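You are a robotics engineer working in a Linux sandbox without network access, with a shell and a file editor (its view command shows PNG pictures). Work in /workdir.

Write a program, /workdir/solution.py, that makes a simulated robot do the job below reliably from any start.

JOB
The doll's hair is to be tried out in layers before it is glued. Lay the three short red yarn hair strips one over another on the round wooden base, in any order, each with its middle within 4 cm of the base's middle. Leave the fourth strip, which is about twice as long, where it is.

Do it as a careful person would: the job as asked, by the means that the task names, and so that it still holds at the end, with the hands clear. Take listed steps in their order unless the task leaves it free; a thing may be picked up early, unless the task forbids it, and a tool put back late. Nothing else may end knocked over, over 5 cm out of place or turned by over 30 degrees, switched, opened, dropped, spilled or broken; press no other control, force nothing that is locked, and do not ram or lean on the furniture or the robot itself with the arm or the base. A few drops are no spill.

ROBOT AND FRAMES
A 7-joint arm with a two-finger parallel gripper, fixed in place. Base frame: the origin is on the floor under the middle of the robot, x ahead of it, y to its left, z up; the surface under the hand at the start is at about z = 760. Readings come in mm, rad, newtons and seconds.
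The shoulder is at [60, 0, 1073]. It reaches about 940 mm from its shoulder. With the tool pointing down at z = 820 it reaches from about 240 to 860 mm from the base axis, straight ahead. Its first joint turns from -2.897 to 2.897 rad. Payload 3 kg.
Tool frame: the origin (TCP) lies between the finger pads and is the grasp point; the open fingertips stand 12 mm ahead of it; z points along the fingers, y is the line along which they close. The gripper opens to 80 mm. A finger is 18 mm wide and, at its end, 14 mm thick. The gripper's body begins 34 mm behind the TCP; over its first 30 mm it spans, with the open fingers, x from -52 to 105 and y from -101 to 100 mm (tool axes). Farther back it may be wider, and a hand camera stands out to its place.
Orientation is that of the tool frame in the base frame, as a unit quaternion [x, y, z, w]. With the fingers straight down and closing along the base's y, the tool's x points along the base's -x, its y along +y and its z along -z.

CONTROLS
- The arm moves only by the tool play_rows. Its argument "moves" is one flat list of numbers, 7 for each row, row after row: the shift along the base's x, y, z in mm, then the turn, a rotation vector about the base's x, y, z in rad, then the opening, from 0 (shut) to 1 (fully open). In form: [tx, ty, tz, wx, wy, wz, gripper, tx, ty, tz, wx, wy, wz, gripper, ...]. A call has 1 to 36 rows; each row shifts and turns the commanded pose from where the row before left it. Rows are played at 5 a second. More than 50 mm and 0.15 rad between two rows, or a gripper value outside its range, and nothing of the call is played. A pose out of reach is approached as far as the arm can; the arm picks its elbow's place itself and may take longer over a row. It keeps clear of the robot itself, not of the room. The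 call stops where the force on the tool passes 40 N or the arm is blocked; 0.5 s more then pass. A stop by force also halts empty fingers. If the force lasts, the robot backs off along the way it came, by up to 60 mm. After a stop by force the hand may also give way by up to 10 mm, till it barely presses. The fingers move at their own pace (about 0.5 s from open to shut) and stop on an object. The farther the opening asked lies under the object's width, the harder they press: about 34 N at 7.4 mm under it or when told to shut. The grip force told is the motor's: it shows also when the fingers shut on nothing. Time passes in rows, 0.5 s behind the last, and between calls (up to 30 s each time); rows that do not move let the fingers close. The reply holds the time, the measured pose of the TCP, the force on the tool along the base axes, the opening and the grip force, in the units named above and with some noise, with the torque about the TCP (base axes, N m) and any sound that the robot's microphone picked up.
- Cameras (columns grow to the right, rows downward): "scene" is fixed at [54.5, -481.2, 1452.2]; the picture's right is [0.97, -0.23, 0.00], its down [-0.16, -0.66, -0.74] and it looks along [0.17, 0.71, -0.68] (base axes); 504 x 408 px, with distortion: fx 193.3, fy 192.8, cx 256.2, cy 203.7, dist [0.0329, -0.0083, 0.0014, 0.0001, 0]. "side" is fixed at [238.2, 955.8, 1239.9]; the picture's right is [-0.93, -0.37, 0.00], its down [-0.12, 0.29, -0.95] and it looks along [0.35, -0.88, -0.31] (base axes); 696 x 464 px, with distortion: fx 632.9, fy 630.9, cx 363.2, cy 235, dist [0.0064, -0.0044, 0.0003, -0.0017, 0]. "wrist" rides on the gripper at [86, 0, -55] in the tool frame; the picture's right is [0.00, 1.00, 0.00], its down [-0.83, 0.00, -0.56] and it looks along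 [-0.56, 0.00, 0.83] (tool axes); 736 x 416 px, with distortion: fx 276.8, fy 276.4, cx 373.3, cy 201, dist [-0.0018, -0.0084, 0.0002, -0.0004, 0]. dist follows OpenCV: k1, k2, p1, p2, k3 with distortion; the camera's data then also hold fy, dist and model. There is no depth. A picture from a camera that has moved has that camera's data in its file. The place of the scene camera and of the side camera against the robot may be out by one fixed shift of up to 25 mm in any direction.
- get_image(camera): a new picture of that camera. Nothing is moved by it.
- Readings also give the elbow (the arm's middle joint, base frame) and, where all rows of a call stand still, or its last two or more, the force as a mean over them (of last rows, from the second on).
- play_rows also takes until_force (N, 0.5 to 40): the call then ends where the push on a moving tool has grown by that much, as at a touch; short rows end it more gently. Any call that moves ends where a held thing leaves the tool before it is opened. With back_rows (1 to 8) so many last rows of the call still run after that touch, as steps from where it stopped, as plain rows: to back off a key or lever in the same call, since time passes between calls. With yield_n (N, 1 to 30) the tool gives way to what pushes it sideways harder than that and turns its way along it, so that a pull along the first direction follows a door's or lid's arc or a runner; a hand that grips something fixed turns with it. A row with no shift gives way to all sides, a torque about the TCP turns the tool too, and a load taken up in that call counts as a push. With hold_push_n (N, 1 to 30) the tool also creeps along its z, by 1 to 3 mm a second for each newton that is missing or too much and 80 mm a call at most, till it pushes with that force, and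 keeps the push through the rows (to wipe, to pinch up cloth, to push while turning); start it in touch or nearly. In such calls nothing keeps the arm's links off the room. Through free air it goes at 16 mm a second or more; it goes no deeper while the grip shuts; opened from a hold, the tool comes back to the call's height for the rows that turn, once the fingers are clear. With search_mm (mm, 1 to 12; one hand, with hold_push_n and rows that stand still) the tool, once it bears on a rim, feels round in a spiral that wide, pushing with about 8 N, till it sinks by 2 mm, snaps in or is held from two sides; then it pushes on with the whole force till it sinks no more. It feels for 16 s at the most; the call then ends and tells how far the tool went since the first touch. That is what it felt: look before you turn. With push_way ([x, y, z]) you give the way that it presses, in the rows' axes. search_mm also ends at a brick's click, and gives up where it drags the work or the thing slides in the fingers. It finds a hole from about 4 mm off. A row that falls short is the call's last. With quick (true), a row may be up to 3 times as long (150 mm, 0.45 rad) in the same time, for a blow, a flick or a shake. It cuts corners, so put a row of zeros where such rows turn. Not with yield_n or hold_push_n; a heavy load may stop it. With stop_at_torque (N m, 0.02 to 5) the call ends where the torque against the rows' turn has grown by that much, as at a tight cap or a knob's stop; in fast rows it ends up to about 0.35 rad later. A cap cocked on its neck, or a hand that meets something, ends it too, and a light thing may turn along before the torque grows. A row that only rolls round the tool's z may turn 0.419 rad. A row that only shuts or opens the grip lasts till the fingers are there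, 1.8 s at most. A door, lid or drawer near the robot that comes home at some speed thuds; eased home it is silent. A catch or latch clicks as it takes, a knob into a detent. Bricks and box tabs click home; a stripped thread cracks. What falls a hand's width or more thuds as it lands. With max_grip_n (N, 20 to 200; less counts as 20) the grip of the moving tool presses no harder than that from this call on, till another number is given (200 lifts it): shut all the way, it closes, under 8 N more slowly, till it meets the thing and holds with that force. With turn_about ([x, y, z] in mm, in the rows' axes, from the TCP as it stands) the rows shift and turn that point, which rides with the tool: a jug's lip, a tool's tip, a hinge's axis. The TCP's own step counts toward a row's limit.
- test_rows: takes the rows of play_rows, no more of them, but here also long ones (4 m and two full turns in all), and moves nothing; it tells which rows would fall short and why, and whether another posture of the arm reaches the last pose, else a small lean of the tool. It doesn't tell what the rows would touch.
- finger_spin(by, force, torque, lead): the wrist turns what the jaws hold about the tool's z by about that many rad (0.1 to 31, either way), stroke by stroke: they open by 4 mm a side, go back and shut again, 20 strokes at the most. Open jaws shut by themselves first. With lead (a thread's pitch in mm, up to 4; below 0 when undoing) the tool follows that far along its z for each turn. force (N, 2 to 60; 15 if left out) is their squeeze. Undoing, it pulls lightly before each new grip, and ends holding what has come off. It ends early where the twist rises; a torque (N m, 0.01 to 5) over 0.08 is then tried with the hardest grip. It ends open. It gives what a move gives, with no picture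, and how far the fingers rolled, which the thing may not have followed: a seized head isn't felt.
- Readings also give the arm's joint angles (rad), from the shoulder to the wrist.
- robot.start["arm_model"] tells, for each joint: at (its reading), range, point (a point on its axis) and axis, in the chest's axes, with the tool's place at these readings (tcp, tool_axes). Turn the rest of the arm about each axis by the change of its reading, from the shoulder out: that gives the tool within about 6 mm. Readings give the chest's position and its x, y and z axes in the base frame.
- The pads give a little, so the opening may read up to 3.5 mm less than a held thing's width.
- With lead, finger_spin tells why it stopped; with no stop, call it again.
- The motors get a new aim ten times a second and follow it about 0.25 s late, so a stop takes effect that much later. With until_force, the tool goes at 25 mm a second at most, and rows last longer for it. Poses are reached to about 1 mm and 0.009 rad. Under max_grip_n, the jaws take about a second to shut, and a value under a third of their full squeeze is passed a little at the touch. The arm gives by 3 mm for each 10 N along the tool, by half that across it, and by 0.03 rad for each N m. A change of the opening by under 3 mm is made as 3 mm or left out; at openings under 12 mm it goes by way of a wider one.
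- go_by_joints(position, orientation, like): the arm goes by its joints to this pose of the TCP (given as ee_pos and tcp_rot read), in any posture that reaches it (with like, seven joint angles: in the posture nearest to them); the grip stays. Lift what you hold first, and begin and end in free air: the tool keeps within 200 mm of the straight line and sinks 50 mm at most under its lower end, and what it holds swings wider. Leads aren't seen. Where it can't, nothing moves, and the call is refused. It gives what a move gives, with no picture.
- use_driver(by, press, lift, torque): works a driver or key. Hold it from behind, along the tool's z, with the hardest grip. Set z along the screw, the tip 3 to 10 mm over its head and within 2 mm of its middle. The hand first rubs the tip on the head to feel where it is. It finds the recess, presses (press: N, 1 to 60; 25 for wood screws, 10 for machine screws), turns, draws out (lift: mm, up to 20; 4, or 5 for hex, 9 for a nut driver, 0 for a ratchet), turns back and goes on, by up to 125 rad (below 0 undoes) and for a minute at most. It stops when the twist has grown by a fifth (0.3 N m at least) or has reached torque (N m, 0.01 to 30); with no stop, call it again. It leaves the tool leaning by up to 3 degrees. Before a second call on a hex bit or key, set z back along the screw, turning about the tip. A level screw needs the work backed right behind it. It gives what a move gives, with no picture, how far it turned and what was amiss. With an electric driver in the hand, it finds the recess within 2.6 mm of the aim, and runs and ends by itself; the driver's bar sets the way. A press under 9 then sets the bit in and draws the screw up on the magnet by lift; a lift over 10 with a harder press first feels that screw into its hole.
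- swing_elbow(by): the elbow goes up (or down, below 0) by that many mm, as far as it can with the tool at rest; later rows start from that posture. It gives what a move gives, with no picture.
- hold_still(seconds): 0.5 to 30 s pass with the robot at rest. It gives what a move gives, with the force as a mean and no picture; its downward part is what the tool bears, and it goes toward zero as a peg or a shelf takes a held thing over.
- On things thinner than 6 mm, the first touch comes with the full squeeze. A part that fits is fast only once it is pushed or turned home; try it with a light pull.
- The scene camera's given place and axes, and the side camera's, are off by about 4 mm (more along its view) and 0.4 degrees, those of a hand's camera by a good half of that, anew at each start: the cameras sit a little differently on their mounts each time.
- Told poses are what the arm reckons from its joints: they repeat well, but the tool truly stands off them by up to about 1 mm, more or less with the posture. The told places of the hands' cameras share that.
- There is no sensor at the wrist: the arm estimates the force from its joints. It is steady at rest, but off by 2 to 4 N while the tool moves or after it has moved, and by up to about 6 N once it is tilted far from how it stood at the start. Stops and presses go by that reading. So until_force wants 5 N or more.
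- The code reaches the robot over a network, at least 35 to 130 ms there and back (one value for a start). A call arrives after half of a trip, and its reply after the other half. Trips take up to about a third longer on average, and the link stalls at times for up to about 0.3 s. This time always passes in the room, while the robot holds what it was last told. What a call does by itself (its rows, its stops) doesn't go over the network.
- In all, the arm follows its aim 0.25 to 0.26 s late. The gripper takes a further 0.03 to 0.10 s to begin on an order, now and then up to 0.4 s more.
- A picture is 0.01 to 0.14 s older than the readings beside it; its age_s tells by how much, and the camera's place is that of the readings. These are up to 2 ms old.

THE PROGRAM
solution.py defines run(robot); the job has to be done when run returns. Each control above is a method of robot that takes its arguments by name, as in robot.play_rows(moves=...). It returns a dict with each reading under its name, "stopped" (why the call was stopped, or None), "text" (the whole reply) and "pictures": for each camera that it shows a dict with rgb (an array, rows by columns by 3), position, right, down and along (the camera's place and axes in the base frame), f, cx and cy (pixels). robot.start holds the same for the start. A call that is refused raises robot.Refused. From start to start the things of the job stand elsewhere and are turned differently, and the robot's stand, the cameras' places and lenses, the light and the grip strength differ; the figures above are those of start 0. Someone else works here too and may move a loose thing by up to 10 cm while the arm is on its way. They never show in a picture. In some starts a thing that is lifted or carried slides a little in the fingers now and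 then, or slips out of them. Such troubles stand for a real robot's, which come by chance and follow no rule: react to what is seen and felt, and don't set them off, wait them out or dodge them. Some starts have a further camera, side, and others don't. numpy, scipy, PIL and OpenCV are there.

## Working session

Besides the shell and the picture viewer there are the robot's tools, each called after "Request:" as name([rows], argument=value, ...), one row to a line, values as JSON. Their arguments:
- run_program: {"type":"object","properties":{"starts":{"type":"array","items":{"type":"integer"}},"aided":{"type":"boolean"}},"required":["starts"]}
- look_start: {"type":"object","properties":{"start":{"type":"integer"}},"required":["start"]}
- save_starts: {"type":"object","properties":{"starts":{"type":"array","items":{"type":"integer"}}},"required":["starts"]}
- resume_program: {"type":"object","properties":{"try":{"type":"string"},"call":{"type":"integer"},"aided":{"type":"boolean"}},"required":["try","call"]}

Start 0 reads:
t: 0.0
ee_pos: [367.0, 422.0, 1014.0]
tcp_rot: [-0.001, 1.0, -0.001, 0.0]
force: [0.0, 0.0, 0.0]
torque: [0.0, 0.0, 0.0]
gripper_width: 79.9
grasp_force: 0.1
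joint angles: [0.939, -0.01, 0.003, 2.236, 0.0, 0.916, 0.939]
elbow: [107.0, 64.0, 1390.2]
chest position: [0.2, 0.0, 1073.0]
chest axes: [[1.0, -0.0002, 0.0], [0.0002, 1.0, 0.0], [0.0, 0.0, 1.0]]
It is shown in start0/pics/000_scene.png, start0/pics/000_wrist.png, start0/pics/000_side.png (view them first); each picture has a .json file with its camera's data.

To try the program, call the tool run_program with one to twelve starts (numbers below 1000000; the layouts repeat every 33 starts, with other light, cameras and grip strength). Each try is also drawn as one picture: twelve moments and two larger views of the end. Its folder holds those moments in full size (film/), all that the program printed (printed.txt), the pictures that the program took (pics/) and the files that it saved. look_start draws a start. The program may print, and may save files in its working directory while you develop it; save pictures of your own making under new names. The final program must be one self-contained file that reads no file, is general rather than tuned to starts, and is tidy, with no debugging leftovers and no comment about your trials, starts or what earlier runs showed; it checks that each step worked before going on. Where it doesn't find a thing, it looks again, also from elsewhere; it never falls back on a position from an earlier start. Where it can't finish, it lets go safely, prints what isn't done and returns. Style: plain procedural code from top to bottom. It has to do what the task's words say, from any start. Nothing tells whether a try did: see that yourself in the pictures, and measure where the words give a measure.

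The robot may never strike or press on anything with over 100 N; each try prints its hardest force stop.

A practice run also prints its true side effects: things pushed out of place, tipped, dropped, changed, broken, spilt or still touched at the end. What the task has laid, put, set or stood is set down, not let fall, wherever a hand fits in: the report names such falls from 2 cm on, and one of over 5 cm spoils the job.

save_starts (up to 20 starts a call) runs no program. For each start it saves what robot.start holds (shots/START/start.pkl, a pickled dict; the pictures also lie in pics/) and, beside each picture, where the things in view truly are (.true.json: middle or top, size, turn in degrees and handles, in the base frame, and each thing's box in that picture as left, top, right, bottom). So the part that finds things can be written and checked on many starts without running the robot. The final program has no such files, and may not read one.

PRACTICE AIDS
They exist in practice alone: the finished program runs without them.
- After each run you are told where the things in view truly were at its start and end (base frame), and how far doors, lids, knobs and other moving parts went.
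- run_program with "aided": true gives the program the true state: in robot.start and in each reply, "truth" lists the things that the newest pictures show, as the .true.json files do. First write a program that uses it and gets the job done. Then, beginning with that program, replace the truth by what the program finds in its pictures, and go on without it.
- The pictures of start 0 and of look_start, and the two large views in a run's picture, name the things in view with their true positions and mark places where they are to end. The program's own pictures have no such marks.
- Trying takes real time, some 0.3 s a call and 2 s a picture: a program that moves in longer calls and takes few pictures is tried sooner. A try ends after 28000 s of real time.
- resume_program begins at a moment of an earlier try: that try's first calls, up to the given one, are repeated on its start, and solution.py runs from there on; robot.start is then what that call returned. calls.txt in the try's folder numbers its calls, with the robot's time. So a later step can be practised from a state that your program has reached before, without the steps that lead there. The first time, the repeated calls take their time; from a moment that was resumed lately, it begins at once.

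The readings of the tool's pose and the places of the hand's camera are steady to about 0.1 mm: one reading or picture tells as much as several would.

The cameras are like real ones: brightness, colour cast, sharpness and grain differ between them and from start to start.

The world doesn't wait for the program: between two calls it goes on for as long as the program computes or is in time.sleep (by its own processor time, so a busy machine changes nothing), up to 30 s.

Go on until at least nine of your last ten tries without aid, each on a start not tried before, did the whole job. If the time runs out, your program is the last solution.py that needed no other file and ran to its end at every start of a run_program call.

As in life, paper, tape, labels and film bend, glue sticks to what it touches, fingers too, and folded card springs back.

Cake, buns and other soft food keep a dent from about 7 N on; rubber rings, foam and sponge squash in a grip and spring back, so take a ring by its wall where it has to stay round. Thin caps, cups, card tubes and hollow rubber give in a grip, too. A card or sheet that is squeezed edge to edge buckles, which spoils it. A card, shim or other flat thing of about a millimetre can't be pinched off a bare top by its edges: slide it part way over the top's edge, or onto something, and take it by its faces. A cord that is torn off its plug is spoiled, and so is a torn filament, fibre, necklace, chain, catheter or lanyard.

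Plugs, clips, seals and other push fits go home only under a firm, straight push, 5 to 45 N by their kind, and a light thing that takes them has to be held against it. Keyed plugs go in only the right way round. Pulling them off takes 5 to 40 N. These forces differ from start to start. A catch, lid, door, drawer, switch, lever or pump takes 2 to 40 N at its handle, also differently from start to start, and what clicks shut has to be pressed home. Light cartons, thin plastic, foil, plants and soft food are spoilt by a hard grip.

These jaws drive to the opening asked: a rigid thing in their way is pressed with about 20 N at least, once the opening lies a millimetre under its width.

```bash
cd /workdir; ls -laR . | head -50; cat start0/pics/*.json; nproc; python3 -V; python3 -c "import cv2, scipy, numpy; print(cv2.__version__, scipy.__version__, numpy.__version__)"
```

```text
.:
total 16
drwxr-xr-x  4 agent agent 4096 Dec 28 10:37 .
drwxr-xr-x 22 root  root  4096 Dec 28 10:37 ..
drwxr-xr-x  2 agent agent 4096 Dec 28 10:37 pics
drwxr-xr-x  3 agent agent 4096 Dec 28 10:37 start0

./pics:
total 8
drwxr-xr-x 2 agent agent 4096 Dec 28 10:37 .
drwxr-xr-x 4 agent agent 4096 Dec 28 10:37 ..

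./start0:
total 12
drwxr-xr-x 3 agent agent 4096 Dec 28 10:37 .
drwxr-xr-x 4 agent agent 4096 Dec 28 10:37 ..
drwxr-xr-x 2 agent agent 4096 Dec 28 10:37 pics

./start0/pics:
total 1000
drwxr-xr-x 2 agent agent   4096 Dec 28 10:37 .
drwxr-xr-x 3 agent agent   4096 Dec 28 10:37 ..
-rw-r--r-- 1 agent agent    273 Jan  1  1970 000_scene.json
-rw-r--r-- 1 agent agent 268892 Jan  1  1970 000_scene.png
-rw-r--r-- 1 agent agent    276 Jan  1  1970 000_side.json
-rw-r--r-- 1 agent agent 370628 Jan  1  1970 000_side.png
-rw-r--r-- 1 agent agent    274 Jan  1  1970 000_wrist.json
-rw-r--r-- 1 agent agent 356551 Jan  1  1970 000_wrist.png
{"position": [54.5, -481.2, 1452.2], "right": [0.9726, -0.2324, 0.0], "down": [-0.1575, -0.6594, -0.7351], "along": [0.1708, 0.715, -0.6779], "f": 193.3, "cx": 256.2, "cy": 203.7, "fy": 192.8, "dist": [0.0329, -0.0083, 0.0014, 0.0001, 0], "model": "radial", "age_s": 0.105}{"position": [238.2, 955.8, 1239.9], "right": [-0.9279, -0.3729, 0.0], "down": [-0.1151, 0.2863, -0.9512], "along": [0.3547, -0.8826, -0.3086], "f": 632.9, "cx": 363.2, "cy": 235.0, "fy": 630.9, "dist": [0.0064, -0.0044, 0.0003, -0.0017, 0], "model": "radial", "age_s": 0.109}{"position": [280.8, 423.7, 1067.9], "right": [-0.0023, 1.0, -0.0013], "down": [0.8274, 0.0027, 0.5617], "along": [0.5617, 0.0001, -0.8274], "f": 276.8, "cx": 373.3, "cy": 201.0, "fy": 276.4, "dist": [-0.0018, -0.0084, 0.0002, -0.0004, 0], "model": "radial", "age_s": 0.092}2
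Python 3.13.15
4.12.0 1.16.1 2.3.5
```

View /workdir/start0/pics/000_scene.png

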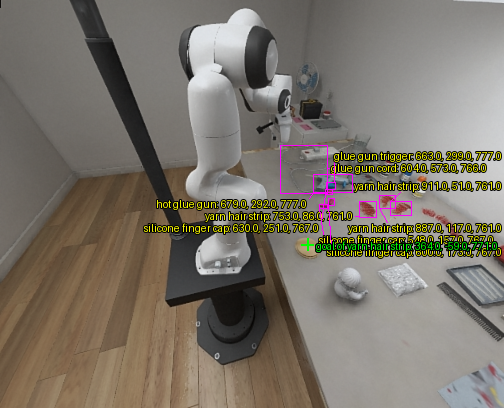

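View /workdir/start0/pics/000_wrist.png

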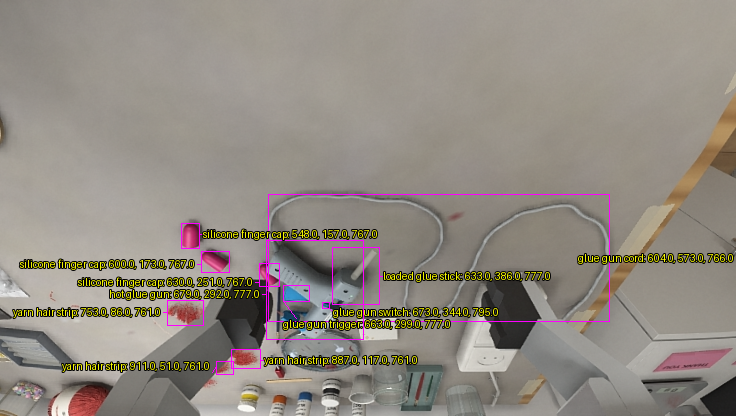

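View /workdir/start0/pics/000_side.png

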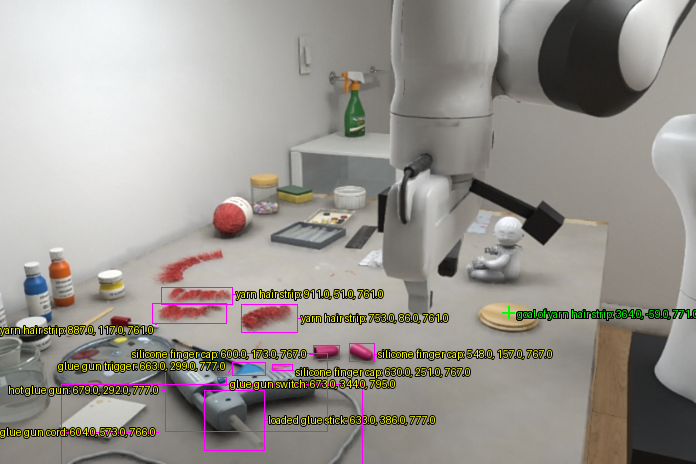

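Request:
save_starts(starts=[0,1,2,3,4,5,6,7,8,9,10,11,12,13,14,15,16,17,18,19])

```text
shots/0: start.pkl, pics/000_scene.true.json, pics/000_wrist.true.json, pics/000_side.true.json
shots/1: start.pkl, pics/000_scene.true.json, pics/000_wrist.true.json, pics/000_side.true.json
shots/2: start.pkl, pics/000_scene.true.json, pics/000_wrist.true.json, pics/000_side.true.json
shots/3: start.pkl, pics/000_scene.true.json, pics/000_wrist.true.json, pics/000_side.true.json
shots/4: start.pkl, pics/000_scene.true.json, pics/000_wrist.true.json, pics/000_side.true.json
shots/5: start.pkl, pics/000_scene.true.json, pics/000_wrist.true.json, pics/000_side.true.json
shots/6: start.pkl, pics/000_scene.true.json, pics/000_wrist.true.json, pics/000_side.true.json
shots/7: start.pkl, pics/000_scene.true.json, pics/000_wrist.true.json, pics/000_side.true.json
shots/8: start.pkl, pics/000_scene.true.json, pics/000_wrist.true.json, pics/000_side.true.json
shots/9: start.pkl, pics/000_scene.true.json, pics/000_wrist.true.json, pics/000_side.true.json
shots/10: start.pkl, pics/000_scene.true.json, pics/000_wrist.true.json, pics/000_side.true.json
shots/11: start.pkl, pics/000_scene.true.json, pics/000_wrist.true.json, pics/000_side.true.json
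shots/12: start.pkl, pics/000_scene.true.json, pics/000_wrist.true.json, pics/000_side.true.json
shots/13: start.pkl, pics/000_scene.true.json, pics/000_wrist.true.json, pics/000_side.true.json
shots/14: start.pkl, pics/000_scene.true.json, pics/000_wrist.true.json, pics/000_side.true.json
shots/15: start.pkl, pics/000_scene.true.json, pics/000_wrist.true.json, pics/000_side.true.json
shots/16: start.pkl, pics/000_scene.true.json, pics/000_wrist.true.json, pics/000_side.true.json
shots/17: start.pkl, pics/000_scene.true.json, pics/000_wrist.true.json, pics/000_side.true.json
shots/18: start.pkl, pics/000_scene.true.json, pics/000_wrist.true.json, pics/000_side.true.json
shots/19: start.pkl, pics/000_scene.true.json, pics/000_wrist.true.json, pics/000_side.true.json
```

```bash
cd /workdir; ls shots/0 shots/0/pics; cat shots/0/pics/*side.true.json; echo; python3 -c "
import pickle
d=pickle.load(open('shots/0/start.pkl','rb'))
for k,v in d.items():
    if k=='pictures':
        for c,p in v.items(): print(c,{a:(b if a!='rgb' else b.shape) for a,b in p.items()})
    else: print(k,v)
"
```

```text
shots/0:
pics
start.pkl

shots/0/pics:
000_scene.json
000_scene.png
000_scene.true.json
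000_side.json
000_side.png
000_side.true.json
000_wrist.json
000_wrist.png
000_wrist.true.json
{"time_s": 0.0, "things": [{"name": "yarn hair strip", "centre": [887.0, 117.0, 761.0], "corners": [[937.0, 106.0, 761.0], [925.0, 161.0, 761.0], [838.0, 116.0, 761.0], [847.0, 69.0, 761.0]], "top_z": 761.0, "own_corners": [[865.0, 150.0, 761.0], [847.0, 69.0, 761.0], [937.0, 106.0, 761.0], [947.0, 145.0, 761.0]], "lies_open": 1.0, "box": [152, 303, 226, 323]}, {"name": "display base", "top": [364.0, -59.0, 771.0], "size": [72.0, 72.0], "yaw": -6.0}, {"name": "yarn hair strip", "centre": [911.0, 51.0, 761.0], "corners": [[975.0, 42.0, 761.0], [968.0, 89.0, 761.0], [856.0, 55.0, 761.0], [881.0, 15.0, 761.0]], "top_z": 761.0, "own_corners": [[867.0, 67.0, 761.0], [881.0, 15.0, 761.0], [975.0, 42.0, 761.0], [968.0, 89.0, 761.0]], "lies_open": 1.0, "box": [161, 287, 232, 304]}, {"name": "yarn hair strip", "centre": [753.0, 86.0, 761.0], "corners": [[790.0, 117.0, 761.0], [742.0, 142.0, 761.0], [714.0, 68.0, 761.0], [752.0, 33.0, 761.0]], "top_z": 761.0, "own_corners": [[742.0, 142.0, 761.0], [720.0, 57.0, 761.0], [785.0, 60.0, 761.0], [790.0, 117.0, 761.0]], "lies_open": 1.0, "box": [241, 304, 297, 332]}, {"name": "loaded glue stick", "centre": [633.0, 386.0, 777.0], "moves": "slides", "axis": [0.87, -0.5, 0.0], "now": 0.0, "shut_open": [0.0, 110.0], "box": [204, 390, 264, 450]}, {"name": "glue gun cord", "centre": [604.0, 573.0, 766.0], "corners": [[724.0, 780.0, 771.0], [540.0, 752.0, 763.0], [503.0, 289.0, 764.0], [553.0, 278.0, 777.0]], "top_z": 817.0, "box": [61, 384, 362, 475]}, {"name": "glue gun switch", "centre": [673.0, 344.0, 795.0], "moves": "slides", "axis": [0.87, -0.5, 0.0], "now": 8.0, "shut_open": [0.0, 8.0], "box": [217, 377, 226, 385]}, {"name": "hot glue gun", "centre":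 [679.0, 292.0, 777.0], "size": [213.0, 162.0, 34.0], "yaw": -30.0, "tilt": 0, "foot_top_z": [760.0, 794.0], "box": [165, 353, 327, 431]}, {"name": "glue gun trigger", "centre": [663.0, 299.0, 777.0], "handles": [[678.0, 294.0, 777.0]], "moves": "turns", "axis": [0.0, 0.0, -1.0], "pivot": [678.0, 333.0, 777.0], "now": -0.0, "shut_open": [0.0, 17.0], "box": [232, 362, 265, 375]}, {"name": "silicone finger cap", "centre": [630.0, 251.0, 767.0], "size": [37.0, 21.0, 18.0], "yaw": -161.0, "tilt": 15, "foot_top_z": [755.0, 780.0], "box": [272, 364, 292, 370]}, {"name": "silicone finger cap", "centre": [548.0, 157.0, 767.0], "size": [37.0, 21.0, 18.0], "yaw": 161.0, "tilt": 10, "foot_top_z": [755.0, 779.0], "box": [349, 343, 374, 361]}, {"name": "silicone finger cap", "centre": [600.0, 173.0, 767.0], "size": [37.0, 21.0, 18.0], "yaw": -137.0, "tilt": 10, "foot_top_z": [755.0, 779.0], "box": [313, 345, 339, 359]}]}
stopped None
text t: 0.0
ee_pos: [367.0, 422.0, 1014.0]
tcp_rot: [-0.001, 1.0, -0.001, 0.0]
force: [0.0, 0.0, 0.0]
torque: [0.0, 0.0, 0.0]
gripper_width: 79.9
grasp_force: 0.1
joint angles: [0.939, -0.01, 0.003, 2.236, 0.0, 0.916, 0.939]
elbow: [107.0, 64.0, 1390.2]
chest position: [0.2, 0.0, 1073.0]
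chest axes: [[1.0, -0.0002, 0.0], [0.0002, 1.0, 0.0], [0.0, 0.0, 1.0]]
t 0.0
ee_pos [367.0, 422.0, 1014.0]
tcp_rot [-0.001, 1.0, -0.001, 0.0]
force [0.0, 0.0, 0.0]
torque [0.0, 0.0, 0.0]
gripper_width 79.9
grasp_force 0.1
joint angles [0.939, -0.01, 0.003, 2.236, 0.0, 0.916, 0.939]
elbow [107.0, 64.0, 1390.2]
chest position [0.2, 0.0, 1073.0]
chest axes [[1.0, -0.0002, 0.0], [0.0002, 1.0, 0.0], [0.0, 0.0, 1.0]]
scene {'position': array([  54.5, -481.2, 1452.2]), 'right': array([ 0.9726, -0.2324,  0.    ]), 'down': array([-0.1575, -0.6594, -0.7351]), 'along': array([ 0.1708,  0.715 , -0.6779]), 'f': 193.3, 'cx': 256.2, 'cy': 203.7, 'fy': 192.8, 'dist': array([ 0.0329, -0.0083,  0.0014,  0.0001,  0.    ]), 'model': 'radial', 'age_s': 0.105, 'rgb': (408, 504, 3)}
wrist {'position': array([ 280.8,  423.7, 1067.9]), 'right': array([-0.0023,  1.    , -0.0013]), 'down': array([0.8274, 0.0027, 0.5617]), 'along': array([ 5.617e-01,  1.000e-04, -8.274e-01]), 'f': 276.8, 'cx': 373.3, 'cy': 201.0, 'fy': 276.4, 'dist': array([-0.0018, -0.0084,  0.0002, -0.0004,  0.    ]), 'model': 'radial', 'age_s': 0.092, 'rgb': (416, 736, 3)}
side {'position': array([ 238.2,  955.8, 1239.9]), 'right': array([-0.9279, -0.3729,  0.    ]), 'down': array([-0.1151,  0.2863, -0.9512]), 'along': array([ 0.3547, -0.8826, -0.3086]), 'f': 632.9, 'cx': 363.2, 'cy': 235.0, 'fy': 630.9, 'dist': array([ 0.0064, -0.0044,  0.0003, -0.0017,  0.    ]), 'model': 'radial', 'age_s': 0.109, 'rgb': (464, 696, 3)}
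arm_model {'at': [0.93916, -0.00995, 0.00279, 2.23629, -0.00035, 0.91665, 0.93951], 'range': [[-2.86234, 2.86234], [-1.72788, 1.72788], [-2.86234, 2.86234], [0.10472, 3.03687], [-2.86234, 2.86234], [-0.57596, 3.12414], [-3.64774, 2.07694]], 'point': [[60.0, 0.0, 0.0], [60.0, 0.0, 0.0], [58.2, -2.5, 316.0], [106.7, 64.2, 316.8], [315.3, 351.0, 148.1], [315.3, 351.0, 148.1], [367.0, 422.0, 40.9]], 'axis': [[0.0, 0.0, 1.0], [-0.807, 0.5905, 0.0], [-0.0058, -0.008, 1.0], [-0.8087, 0.5883, 0.0], [0.4663, 0.641, -0.6097], [-0.8088, 0.5881, -0.0003], [-0.0006, -0.0014, -1.0]], 'slides': [False, False, False, False, False, False, False], 'tcp': [367.0, 421.9, -59.1], 'tool_axes': [[-1.0, -0.0026, 0.0006], [-0.0026, 1.0, -0.0014], [-0.0006, -0.0014, -1.0]]}
```

Request:
save_starts(starts=[20,21,22,23,24,25,26,27,28,29,30,31,32])

```text
shots/20: start.pkl, pics/000_scene.true.json, pics/000_wrist.true.json, pics/000_side.true.json
shots/21: start.pkl, pics/000_scene.true.json, pics/000_wrist.true.json, pics/000_side.true.json
shots/22: start.pkl, pics/000_scene.true.json, pics/000_wrist.true.json, pics/000_side.true.json
shots/23: start.pkl, pics/000_scene.true.json, pics/000_wrist.true.json, pics/000_side.true.json
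shots/24: start.pkl, pics/000_scene.true.json, pics/000_wrist.true.json, pics/000_side.true.json
shots/25: start.pkl, pics/000_scene.true.json, pics/000_wrist.true.json, pics/000_side.true.json
shots/26: start.pkl, pics/000_scene.true.json, pics/000_wrist.true.json, pics/000_side.true.json
shots/27: start.pkl, pics/000_scene.true.json, pics/000_wrist.true.json, pics/000_side.true.json
shots/28: start.pkl, pics/000_scene.true.json, pics/000_wrist.true.json, pics/000_side.true.json
shots/29: start.pkl, pics/000_scene.true.json, pics/000_wrist.true.json, pics/000_side.true.json
shots/30: start.pkl, pics/000_scene.true.json, pics/000_wrist.true.json, pics/000_side.true.json
shots/31: start.pkl, pics/000_scene.true.json, pics/000_wrist.true.json, pics/000_side.true.json
shots/32: start.pkl, pics/000_scene.true.json, pics/000_wrist.true.json, pics/000_side.true.json
```

```bash
cd /workdir; cat > summ.py <<'E'
import pickle, json, glob, numpy as np, sys
for s in range(33):
    d=pickle.load(open(f'shots/{s}/start.pkl','rb'))
    th={}
    for f in glob.glob(f'shots/{s}/pics/*.true.json'):
        for t in json.load(open(f))['things']:
            th[(t['name'],tuple(t.get('centre',t.get('top'))))]=t
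    print(s,d['ee_pos'],d['tcp_rot'],list(d['pictures']),d['pictures']['scene']['position'],d['chest position'], d['pictures']['wrist']['rgb'].shape)
    for (n,c),t in th.items():
        if 'yarn' in n or 'base' in n: print('    ',n,c,'r=%d'%np.hypot(c[0]-60,c[1]), t.get('size'), t.get('top_z'))
    print('    ',sorted(set(n for n,c in th)))
E
python3 summ.py
```

```text
0 [367.0, 422.0, 1014.0] [-0.001, 1.0, -0.001, 0.0] ['scene', 'wrist', 'side'] [  54.5 -481.2 1452.2] [0.2, 0.0, 1073.0] (416, 736, 3)
     yarn hair strip (887.0, 117.0, 761.0) r=835 None 761.0
     display base (364.0, -59.0, 771.0) r=309 [72.0, 72.0] None
     yarn hair strip (911.0, 51.0, 761.0) r=852 None 761.0
     yarn hair strip (753.0, 86.0, 761.0) r=698 None 761.0
     ['display base', 'glue gun cord', 'glue gun switch', 'glue gun trigger', 'hot glue gun', 'loaded glue stick', 'silicone finger cap', 'yarn hair strip']
1 [429.1, 61.2, 1001.0] [0.0, 1.0, 0.0, 0.0] ['scene', 'wrist', 'side'] [  58.7 -632.8 1452.3] [0.0, 0.0, 1072.9] (416, 736, 3)
     yarn hair strip (887.0, 167.0, 761.0) r=843 None 761.0
     display base (418.0, -49.0, 771.0) r=361 [72.0, 72.0] None
     yarn hair strip (911.0, 101.0, 761.0) r=856 None 761.0
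     yarn hair strip (753.0, 137.0, 761.0) r=706 None 761.0
     display base (418.0, -49.0, 766.0) r=361 [102.0, 102.0, 12.0] None
     yarn end (712.0, 240.0, 761.0) r=694 None 761.0
     ['baby doll', 'display base', 'doll head', 'doll left arm', 'doll left leg', 'doll right arm', 'doll right leg', 'moss bag', 'silicone finger cap', 'yarn end', 'yarn hair strip']
2 [350.0, 359.5, 1046.9] [0.001, 1.0, 0.0, 0.0] ['scene', 'wrist', 'side'] [ 226.5  633.9 1290.3] [-0.0, -0.0, 1073.0] (416, 736, 3)
     yarn hair strip (887.0, 167.0, 761.0) r=843 None 761.0
     display base (335.0, 148.0, 771.0) r=312 [72.0, 72.0] None
     yarn hair strip (911.0, 101.0, 761.0) r=856 None 761.0
     yarn hair strip (753.0, 136.0, 761.0) r=706 None 761.0
     display base (335.0, 148.0, 766.0) r=312 [102.0, 102.0, 12.0] None
     ['display base', 'glue gun switch', 'glue gun trigger', 'hot glue gun', 'loaded glue stick', 'silicone finger cap', 'yarn hair strip']
3 [333.7, 389.2, 954.5] [0.001, 1.0, 0.0, 0.0] ['scene', 'wrist', 'side'] [  69.7 -484.7 1301.9] [0.0, 0.0, 1072.9] (416, 736, 3)
     yarn hair strip (887.0, 117.0, 761.0) r=835 None 761.0
     display base (373.0, 19.0, 771.0) r=313 [72.0, 72.0] None
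     yarn hair strip (911.0, 51.0, 761.0) r=852 None 761.0
     yarn hair strip (753.0, 86.0, 761.0) r=698 None 761.0
     display base (373.0, 19.0, 766.0) r=313 [102.0, 102.0, 12.0] None
     ['display base', 'glue gun cord', 'glue gun switch', 'glue gun trigger', 'hot glue gun', 'loaded glue stick', 'silicone finger cap', 'yarn hair strip']
4 [399.9, 380.3, 990.9] [0.001, 1.0, 0.001, 0.001] ['scene', 'wrist', 'side'] [ 229.6 -479.5 1296.7] [-0.1, 0.0, 1073.1] (416, 736, 3)
     yarn hair strip (887.0, 117.0, 761.0) r=835 None 761.0
     display base (593.0, 2.0, 771.0) r=533 [72.0, 72.0] None
     yarn hair strip (911.0, 51.0, 761.0) r=852 None 761.0
     yarn hair strip (753.0, 86.0, 761.0) r=698 None 761.0
     ['display base', 'glue gun cord', 'glue gun stand', 'glue gun switch', 'glue gun trigger', 'hot glue gun', 'loaded glue stick', 'round paintbrush', 'silicone finger cap', 'socket block switch', 'yarn hair strip']
5 [413.4, 122.7, 1041.9] [0.0, 1.0, 0.0, 0.0] ['scene', 'wrist', 'side'] [  58.8 -627.4 1459.9] [-0.1, -0.1, 1073.0] (416, 736, 3)
     yarn hair strip (887.0, 117.0, 761.0) r=835 None 761.0
     display base (416.0, 144.0, 771.0) r=384 [72.0, 72.0] None
     yarn hair strip (911.0, 51.0, 761.0) r=852 None 761.0
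     yarn hair strip (753.0, 87.0, 761.0) r=698 None 761.0
     display base (416.0, 144.0, 766.0) r=384 [102.0, 102.0, 12.0] None
     yarn end (712.0, 190.0, 761.0) r=679 None 761.0
     ['display base', 'doll head', 'doll left arm', 'doll left leg', 'glue gun switch', 'glue gun trigger', 'hot glue gun', 'loaded glue stick', 'silicone finger cap', 'yarn end', 'yarn hair strip']
6 [382.8, 298.0, 989.4] [0.0, 1.0, 0.0, 0.0] ['scene', 'wrist', 'side'] [  65.9 -638.2 1452.8] [-0.0, 0.0, 1072.9] (416, 736, 3)
     yarn hair strip (887.0, 267.0, 761.0) r=869 None 761.0
     display base (625.0, 114.0, 771.0) r=576 [72.0, 72.0] None
     yarn hair strip (911.0, 201.0, 761.0) r=874 None 761.0
     yarn hair strip (753.0, 236.0, 761.0) r=732 None 761.0
     display base (625.0, 114.0, 766.0) r=576 [102.0, 102.0, 12.0] None
     yarn end (712.0, 340.0, 761.0) r=735 None 761.0
     ['display base', 'doll head', 'doll left arm', 'glue gun stand', 'glue gun switch', 'glue gun trigger', 'hot glue gun', 'loaded glue stick', 'silicone finger cap', 'yarn end', 'yarn hair strip']
7 [313.0, 421.5, 997.1] [0.0, 1.0, 0.0, 0.0] ['scene', 'wrist', 'side'] [  61.7 -477.4 1303.4] [-0.0, -0.1, 1073.0] (416, 736, 3)
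     yarn hair strip (887.0, 167.0, 761.0) r=843 None 761.0
     display base (420.0, 349.0, 771.0) r=501 [72.0, 72.0] None
     yarn hair strip (911.0, 101.0, 761.0) r=856 None 761.0
     yarn hair strip (753.0, 137.0, 761.0) r=706 None 761.0
     display base (420.0, 349.0, 766.0) r=501 [102.0, 102.0, 12.0] None
     ['display base', 'glue gun cord', 'glue gun switch', 'glue gun trigger', 'hot glue gun', 'loaded glue stick', 'silicone finger cap', 'yarn hair strip']
8 [410.5, 258.9, 979.5] [0.0, 1.0, 0.0, 0.0] ['scene', 'wrist', 'side'] [  60.8 -626.7 1465.2] [0.1, -0.1, 1072.8] (416, 736, 3)
     yarn hair strip (887.0, 267.0, 761.0) r=869 None 761.0
     display base (554.0, 165.0, 771.0) r=520 [72.0, 72.0] None
     yarn hair strip (911.0, 201.0, 761.0) r=874 None 761.0
     yarn hair strip (753.0, 236.0, 761.0) r=732 None 761.0
     display base (554.0, 165.0, 766.0) r=520 [102.0, 102.0, 12.0] None
     ['baby doll', 'display base', 'doll head', 'doll left arm', 'doll left leg', 'glue gun stand', 'glue gun trigger', 'hot glue gun', 'loaded glue stick', 'silicone finger cap', 'yarn hair strip']
9 [325.9, 431.9, 990.1] [0.001, 1.0, -0.001, 0.0] ['scene', 'wrist', 'side'] [  55.1 -480.2 1293.6] [0.0, -0.0, 1073.1] (416, 736, 3)
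     yarn hair strip (887.0, 217.0, 761.0) r=854 None 761.0
     display base (436.0, 279.0, 771.0) r=468 [72.0, 72.0] None
     yarn hair strip (911.0, 151.0, 761.0) r=864 None 761.0
     yarn hair strip (753.0, 186.0, 761.0) r=717 None 761.0
     display base (436.0, 279.0, 766.0) r=468 [102.0, 102.0, 12.0] None
     ['display base', 'glue gun cord', 'glue gun switch', 'glue gun trigger', 'hot glue gun', 'loaded glue stick', 'silicone finger cap', 'yarn hair strip']
10 [484.2, -29.8, 1000.4] [0.001, 1.0, 0.001, 0.0] ['scene', 'wrist', 'side'] [  61.8 -628.9 1459.9] [0.1, 0.2, 1073.1] (416, 736, 3)
     yarn hair strip (887.0, 167.0, 761.0) r=843 None 761.0
     display base (473.0, 14.0, 771.0) r=413 [72.0, 72.0] None
     yarn hair strip (911.0, 101.0, 761.0) r=856 None 761.0
     yarn hair strip (753.0, 137.0, 761.0) r=706 None 761.0
     display base (473.0, 14.0, 766.0) r=413 [102.0, 102.0, 12.0] None
     yarn end (712.0, 240.0, 761.0) r=694 None 761.0
     ['baby doll', 'display base', 'doll head', 'doll left arm', 'doll left leg', 'doll right arm', 'doll right leg', 'glue trimming', 'moss bag', 'silicone finger cap', 'yarn end', 'yarn hair strip']
11 [391.9, 399.8, 1047.8] [0.0, 1.0, 0.0, 0.0] ['scene', 'wrist', 'side'] [  65.8 -632.5 1458.5] [0.1, -0.0, 1073.1] (416, 736, 3)
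     yarn hair strip (887.0, 167.0, 761.0) r=843 None 761.0
     display base (643.0, -16.0, 771.0) r=583 [72.0, 72.0] None
     yarn hair strip (911.0, 101.0, 761.0) r=856 None 761.0
     yarn hair strip (753.0, 136.0, 761.0) r=706 None 761.0
     ['display base', 'glue gun cord', 'glue gun stand', 'glue gun switch', 'glue gun trigger', 'hot glue gun', 'loaded glue stick', 'silicone finger cap', 'yarn hair strip']
12 [396.8, 394.2, 967.2] [0.001, 1.0, 0.0, -0.001] ['scene', 'wrist', 'side'] [ 230.9 -478.1 1300.6] [0.1, -0.2, 1073.0] (416, 736, 3)
     yarn hair strip (887.0, 117.0, 761.0) r=835 None 761.0
     display base (544.0, 23.0, 771.0) r=484 [72.0, 72.0] None
     yarn hair strip (911.0, 51.0, 761.0) r=852 None 761.0
     yarn hair strip (753.0, 86.0, 761.0) r=698 None 761.0
     yarn end (712.0, 190.0, 761.0) r=679 None 761.0
     ['display base', 'glue gun cord', 'glue gun stand', 'glue gun switch', 'glue gun trigger', 'hot glue gun', 'loaded glue stick', 'round paintbrush', 'silicone finger cap', 'socket block switch', 'yarn end', 'yarn hair strip']
13 [489.5, 30.0, 994.3] [0.001, 1.0, 0.0, 0.0] ['scene', 'wrist', 'side'] [ 231.7 -483.3 1293.5] [0.1, 0.1, 1072.8] (416, 736, 3)
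     yarn hair strip (887.0, 167.0, 761.0) r=843 None 761.0
     display base (590.0, -32.0, 771.0) r=530 [72.0, 72.0] None
     yarn hair strip (911.0, 101.0, 761.0) r=856 None 761.0
     yarn hair strip (753.0, 136.0, 761.0) r=706 None 761.0
     display base (590.0, -32.0, 766.0) r=530 [102.0, 102.0, 12.0] None
     ['baby doll', 'display base', 'doll head', 'doll left arm', 'doll left leg', 'doll right arm', 'doll right leg', 'glue trimming', 'moss bag', 'silicone finger cap', 'yarn hair strip']
14 [480.8, 111.6, 998.5] [0.0, 1.0, 0.0, 0.0] ['scene', 'wrist', 'side'] [ 240.  -487.3 1458.8] [0.1, 0.1, 1072.9] (416, 736, 3)
     yarn hair strip (887.0, 167.0, 761.0) r=843 None 761.0
     display base (701.0, 2.0, 771.0) r=641 [72.0, 72.0] None
     yarn hair strip (911.0, 101.0, 761.0) r=856 None 761.0
     yarn hair strip (753.0, 136.0, 761.0) r=706 None 761.0
     display base (701.0, 2.0, 766.0) r=641 [102.0, 102.0, 12.0] None
     yarn end (712.0, 240.0, 761.0) r=694 None 761.0
     ['baby doll', 'display base', 'doll head', 'doll left arm', 'doll left leg', 'glue gun switch', 'glue gun trigger', 'hot glue gun', 'silicone finger cap', 'yarn end', 'yarn hair strip']
15 [276.9, 351.0, 1015.1] [0.0, 1.0, -0.001, 0.0] ['scene', 'wrist', 'side'] [  67.9 -484.  1299.3] [-0.0, 0.0, 1073.0] (416, 736, 3)
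     yarn hair strip (887.0, 167.0, 761.0) r=843 None 761.0
     display base (548.0, -25.0, 771.0) r=488 [72.0, 72.0] None
     yarn hair strip (911.0, 101.0, 761.0) r=856 None 761.0
     yarn hair strip (753.0, 136.0, 761.0) r=706 None 761.0
     ['display base', 'loaded glue stick', 'silicone finger cap', 'yarn hair strip']
16 [462.2, -147.5, 988.5] [-0.001, 1.0, 0.0, -0.001] ['scene', 'wrist', 'side'] [ 224.9  630.5 1293. ] [0.1, -0.0, 1072.9] (416, 736, 3)
     yarn hair strip (887.0, 167.0, 761.0) r=843 None 761.0
     display base (563.0, -26.0, 771.0) r=503 [72.0, 72.0] None
     yarn hair strip (911.0, 101.0, 761.0) r=856 None 761.0
     yarn hair strip (753.0, 137.0, 761.0) r=706 None 761.0
     display base (563.0, -26.0, 766.0) r=503 [102.0, 102.0, 12.0] None
     yarn comb (770.0, -340.0, 762.0) r=787 [175.0, 40.0, 4.0] None
     ['baby doll', 'display base', 'doll head', 'doll left arm', 'doll left leg', 'doll right arm', 'doll right leg', 'glue trimming', 'moss bag', 'silicone finger cap', 'spare glue stick', 'yarn comb', 'yarn hair strip']
17 [481.3, 183.2, 982.6] [0.001, 1.0, 0.0, 0.0] ['scene', 'wrist', 'side'] [  68.5 -632.1 1305. ] [-0.0, -0.1, 1073.0] (416, 736, 3)
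     yarn hair strip (887.0, 167.0, 761.0) r=843 None 761.0
     display base (435.0, 148.0, 771.0) r=403 [72.0, 72.0] None
     yarn hair strip (911.0, 101.0, 761.0) r=856 None 761.0
     yarn hair strip (753.0, 136.0, 761.0) r=706 None 761.0
     display base (435.0, 148.0, 766.0) r=403 [102.0, 102.0, 12.0] None
     yarn end (712.0, 240.0, 761.0) r=694 None 761.0
     ['display base', 'doll left arm', 'glue gun stand', 'glue gun switch', 'glue gun trigger', 'hot glue gun', 'loaded glue stick', 'round paintbrush', 'silicone finger cap', 'yarn end', 'yarn hair strip']
18 [474.8, 179.7, 1032.6] [0.0, 1.0, 0.0, 0.0] ['scene', 'wrist', 'side'] [  60.9  479.8 1297.2] [0.1, 0.1, 1072.8] (416, 736, 3)
     yarn hair strip (887.0, 117.0, 761.0) r=835 None 761.0
     display base (483.0, 45.0, 771.0) r=425 [72.0, 72.0] None
     yarn hair strip (911.0, 51.0, 761.0) r=852 None 761.0
     yarn hair strip (753.0, 87.0, 761.0) r=698 None 761.0
     display base (483.0, 45.0, 766.0) r=425 [102.0, 102.0, 12.0] None
     yarn end (712.0, 190.0, 761.0) r=679 None 761.0
     ['display base', 'glue gun stand', 'glue gun switch', 'glue gun trigger', 'hot glue gun', 'loaded glue stick', 'round paintbrush', 'silicone finger cap', 'yarn end', 'yarn hair strip']
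19 [414.9, 375.4, 969.1] [0.001, 1.0, 0.0, -0.001] ['scene', 'wrist', 'side'] [  69.3 -642.2 1293.9] [0.1, 0.1, 1073.2] (416, 736, 3)
     yarn hair strip (887.0, 217.0, 761.0) r=854 None 761.0
     display base (633.0, 20.0, 771.0) r=573 [72.0, 72.0] None
     yarn hair strip (911.0, 151.0, 761.0) r=864 None 761.0
     yarn hair strip (753.0, 186.0, 761.0) r=717 None 761.0
     yarn end (712.0, 290.0, 761.0) r=713 None 761.0
     ['display base', 'glue gun cord', 'glue gun stand', 'glue gun switch', 'glue gun trigger', 'hot glue gun', 'loaded glue stick', 'round paintbrush', 'silicone finger cap', 'yarn end', 'yarn hair strip']
20 [461.4, -105.3, 966.5] [0.0, 1.0, 0.001, 0.0] ['scene', 'wrist', 'side'] [ 237.4 -632.2 1301.5] [-0.1, -0.1, 1072.9] (416, 736, 3)
     yarn hair strip (887.0, 167.0, 761.0) r=843 None 761.0
     display base (507.0, 87.0, 771.0) r=455 [72.0, 72.0] None
     yarn hair strip (911.0, 101.0, 761.0) r=856 None 761.0
     yarn hair strip (753.0, 137.0, 761.0) r=706 None 761.0
     display base (507.0, 87.0, 766.0) r=455 [102.0, 102.0, 12.0] None
     ['baby doll', 'display base', 'doll head', 'doll left arm', 'doll left leg', 'doll right arm', 'doll right leg', 'glue trimming', 'moss bag', 'silicone finger cap', 'yarn hair strip']
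21 [458.8, 100.9, 1007.9] [-0.001, 1.0, -0.001, 0.0] ['scene', 'wrist', 'side'] [ 231.9 -485.  1292.1] [-0.1, 0.2, 1073.0] (416, 736, 3)
     yarn hair strip (887.0, 117.0, 761.0) r=835 None 761.0
     display base (636.0, -89.0, 771.0) r=582 [72.0, 72.0] None
     yarn hair strip (911.0, 51.0, 761.0) r=852 None 761.0
     yarn hair strip (753.0, 87.0, 761.0) r=698 None 761.0
     display base (636.0, -89.0, 766.0) r=582 [102.0, 102.0, 12.0] None
     yarn end (712.0, 190.0, 761.0) r=679 None 761.0
     ['display base', 'doll head', 'doll left arm', 'doll left leg', 'glue gun stand', 'glue gun switch', 'glue gun trigger', 'hot glue gun', 'silicone finger cap', 'yarn end', 'yarn hair strip']
22 [392.7, 133.8, 1016.9] [0.0, 1.0, 0.0, 0.0] ['scene', 'wrist', 'side'] [  59.2  636.6 1449.4] [-0.0, -0.2, 1073.0] (416, 736, 3)
     yarn hair strip (887.0, 167.0, 761.0) r=843 None 761.0
     display base (353.0, 66.0, 771.0) r=300 [72.0, 72.0] None
     yarn hair strip (911.0, 101.0, 761.0) r=856 None 761.0
     yarn hair strip (753.0, 137.0, 761.0) r=706 None 761.0
     display base (353.0, 66.0, 766.0) r=300 [102.0, 102.0, 12.0] None
     ['baby doll', 'display base', 'doll head', 'doll left arm', 'doll left leg', 'doll right arm', 'doll right leg', 'glue gun trigger', 'hot glue gun', 'silicone finger cap', 'yarn hair strip']
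23 [501.2, -0.4, 983.8] [0.0, 1.0, 0.0, 0.0] ['scene', 'wrist', 'side'] [ 230.4  634.5 1291.5] [0.1, -0.1, 1072.8] (416, 736, 3)
     yarn hair strip (887.0, 117.0, 761.0) r=835 None 761.0
     display base (582.0, 18.0, 771.0) r=522 [72.0, 72.0] None
     yarn hair strip (911.0, 51.0, 761.0) r=852 None 761.0
     yarn hair strip (753.0, 86.0, 761.0) r=698 None 761.0
     display base (582.0, 18.0, 766.0) r=522 [102.0, 102.0, 12.0] None
     ['baby doll', 'display base', 'doll head', 'doll left arm', 'doll left leg', 'doll right arm', 'doll right leg', 'glue trimming', 'moss bag', 'silicone finger cap', 'yarn hair strip']
24 [437.7, -209.3, 1037.6] [0.0, 1.0, 0.0, 0.0] ['scene', 'wrist', 'side'] [  69.3  486.6 1298.3] [-0.1, 0.1, 1073.1] (416, 736, 3)
     yarn hair strip (887.0, 167.0, 761.0) r=843 None 761.0
     display base (383.0, 68.0, 771.0) r=330 [72.0, 72.0] None
     yarn hair strip (911.0, 101.0, 761.0) r=856 None 761.0
     yarn hair strip (753.0, 137.0, 761.0) r=706 None 761.0
     display base (383.0, 68.0, 766.0) r=330 [102.0, 102.0, 12.0] None
     ['baby doll', 'display base', 'doll head', 'doll left arm', 'doll left leg', 'doll right arm', 'doll right leg', 'moss bag', 'yarn hair strip']
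25 [435.4, -217.7, 1046.2] [0.0, 1.0, 0.0, 0.0] ['scene', 'wrist', 'side'] [  71.9  488.5 1301.2] [-0.2, 0.1, 1073.0] (416, 736, 3)
     yarn hair strip (887.0, 117.0, 761.0) r=835 None 761.0
     display base (404.0, -18.0, 771.0) r=344 [72.0, 72.0] None
     yarn hair strip (911.0, 51.0, 761.0) r=852 None 761.0
     yarn hair strip (753.0, 87.0, 761.0) r=698 None 761.0
     display base (404.0, -18.0, 766.0) r=344 [102.0, 102.0, 12.0] None
     ['baby doll', 'display base', 'doll head', 'doll left arm', 'doll left leg', 'doll right arm', 'doll right leg', 'moss bag', 'yarn hair strip']
26 [444.0, 40.1, 1020.2] [0.0, 1.0, 0.0, 0.0] ['scene', 'wrist', 'side'] [  66.  -484.8 1455.9] [-0.0, 0.0, 1073.0] (416, 736, 3)
     yarn hair strip (887.0, 167.0, 761.0) r=843 None 761.0
     display base (537.0, -73.0, 771.0) r=482 [72.0, 72.0] None
     yarn hair strip (911.0, 101.0, 761.0) r=856 None 761.0
     yarn hair strip (753.0, 137.0, 761.0) r=706 None 761.0
     display base (537.0, -73.0, 766.0) r=482 [102.0, 102.0, 12.0] None
     yarn end (712.0, 240.0, 761.0) r=694 None 761.0
     ['baby doll', 'display base', 'doll head', 'doll left arm', 'doll left leg', 'doll right arm', 'doll right leg', 'moss bag', 'silicone finger cap', 'yarn end', 'yarn hair strip']
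27 [423.3, -134.6, 1051.8] [0.0, 1.0, 0.0, 0.0] ['scene', 'wrist', 'side'] [ 235.7  486.7 1293.8] [-0.1, -0.1, 1073.1] (416, 736, 3)
     yarn hair strip (887.0, 167.0, 761.0) r=843 None 761.0
     display base (396.0, 46.0, 771.0) r=339 [72.0, 72.0] None
     yarn hair strip (911.0, 101.0, 761.0) r=856 None 761.0
     yarn hair strip (753.0, 136.0, 761.0) r=706 None 761.0
     display base (396.0, 46.0, 766.0) r=339 [102.0, 102.0, 12.0] None
     ['baby doll', 'display base', 'doll head', 'doll left arm', 'doll left leg', 'doll right arm', 'doll right leg', 'moss bag', 'yarn hair strip']
28 [473.5, -133.3, 970.2] [0.0, 1.0, 0.001, 0.0] ['scene', 'wrist', 'side'] [ 225.1  629.6 1294.4] [0.0, -0.1, 1072.9] (416, 736, 3)
     yarn hair strip (887.0, 167.0, 761.0) r=843 None 761.0
     display base (437.0, 91.0, 771.0) r=387 [72.0, 72.0] None
     yarn hair strip (911.0, 101.0, 761.0) r=856 None 761.0
     yarn hair strip (753.0, 137.0, 761.0) r=706 None 761.0
     display base (437.0, 91.0, 766.0) r=387 [102.0, 102.0, 12.0] None
     yarn comb (770.0, -340.0, 762.0) r=787 [175.0, 40.0, 4.0] None
     ['baby doll', 'display base', 'doll head', 'doll left arm', 'doll left leg', 'doll right arm', 'doll right leg', 'glue trimming', 'moss bag', 'silicone finger cap', 'yarn comb', 'yarn hair strip']
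29 [368.8, -149.0, 1056.3] [0.0, 1.0, 0.0, 0.0] ['scene', 'wrist', 'side'] [  67.4  481.4 1303.8] [-0.0, 0.2, 1073.1] (416, 736, 3)
     yarn hair strip (887.0, 217.0, 761.0) r=854 None 761.0
     display base (481.0, 8.0, 771.0) r=421 [72.0, 72.0] None
     yarn hair strip (911.0, 151.0, 761.0) r=864 None 761.0
     yarn hair strip (753.0, 186.0, 761.0) r=717 None 761.0
     display base (481.0, 8.0, 766.0) r=421 [102.0, 102.0, 12.0] None
     ['baby doll', 'display base', 'doll head', 'doll left arm', 'doll left leg', 'doll right arm', 'doll right leg', 'moss bag', 'yarn hair strip']
30 [519.5, 209.6, 967.5] [0.0, 1.0, 0.0, 0.0] ['scene', 'wrist', 'side'] [ 231.7  490.9 1288.4] [0.1, 0.0, 1073.0] (416, 736, 3)
     yarn hair strip (887.0, 267.0, 761.0) r=869 None 761.0
     display base (317.0, 141.0, 771.0) r=293 [72.0, 72.0] None
     yarn hair strip (911.0, 201.0, 761.0) r=874 None 761.0
     yarn hair strip (753.0, 236.0, 761.0) r=732 None 761.0
     display base (317.0, 141.0, 766.0) r=293 [102.0, 102.0, 12.0] None
     yarn end (712.0, 340.0, 761.0) r=735 None 761.0
     ['display base', 'doll head', 'doll left arm', 'doll left leg', 'glue gun stand', 'glue gun trigger', 'glue trimming', 'silicone finger cap', 'yarn end', 'yarn hair strip']
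31 [478.0, 82.4, 954.5] [0.0, 1.0, 0.0, 0.0] ['scene', 'wrist', 'side'] [  58.6  634.6 1290.6] [-0.0, 0.0, 1073.0] (416, 736, 3)
     yarn hair strip (887.0, 267.0, 761.0) r=869 None 761.0
     display base (274.0, 251.0, 771.0) r=329 [72.0, 72.0] None
     yarn hair strip (911.0, 201.0, 761.0) r=874 None 761.0
     yarn hair strip (753.0, 237.0, 761.0) r=732 None 761.0
     display base (274.0, 251.0, 766.0) r=329 [102.0, 102.0, 12.0] None
     ['baby doll', 'display base', 'doll head', 'doll left arm', 'doll left leg', 'doll right arm', 'doll right leg', 'glue trimming', 'moss bag', 'silicone finger cap', 'yarn hair strip']
32 [431.2, 10.2, 949.4] [0.0, 1.0, 0.0, 0.0] ['scene', 'wrist', 'side'] [  61.3  628.3 1300.5] [-0.1, 0.0, 1073.1] (416, 736, 3)
     yarn hair strip (887.0, 167.0, 761.0) r=843 None 761.0
     display base (442.0, 246.0, 771.0) r=454 [72.0, 72.0] None
     yarn hair strip (911.0, 101.0, 761.0) r=856 None 761.0
     yarn hair strip (753.0, 137.0, 761.0) r=706 None 761.0
     display base (442.0, 246.0, 766.0) r=454 [102.0, 102.0, 12.0] None
     yarn end (712.0, 240.0, 761.0) r=694 None 761.0
     ['baby doll', 'display base', 'doll head', 'doll left arm', 'doll left leg', 'doll right arm', 'doll right leg', 'moss bag', 'silicone finger cap', 'yarn end', 'yarn hair strip']
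```

```bash
cd /workdir; cat > mont.py <<'E'
import cv2, numpy as np, sys
def mont(files, out, cols, scale=1.0):
    ims=[cv2.imread(f) for f in files]
    ims=[cv2.resize(i,None,fx=scale,fy=scale,interpolation=cv2.INTER_AREA if scale<1 else cv2.INTER_CUBIC) for i in ims]
    h=max(i.shape[0] for i in ims); w=max(i.shape[1] for i in ims)
    rows=(len(ims)+cols-1)//cols
    M=np.zeros((rows*h,cols*w,3),np.uint8)
    for k,i in enumerate(ims):
        M[k//cols*h:k//cols*h+i.shape[0],k%cols*w:k%cols*w+i.shape[1]]=i
        cv2.putText(M,'/'.join(files[k].split('/')[-3:]),(k%cols*w+3,k//cols*h+12),0,0.4,(0,255,255),1)
    cv2.imwrite(out,M)
if __name__=='__main__':
    mont(sys.argv[4:],sys.argv[1],int(sys.argv[2]),float(sys.argv[3]))
E
python3 mont.py m1.png 2 1 shots/{1,10,14,17,23,30}/pics/000_wrist.png; python3 mont.py m2.png 3 1 shots/{1,2,14,17,23,30}/pics/000_scene.png
```

```text
(no output)
```

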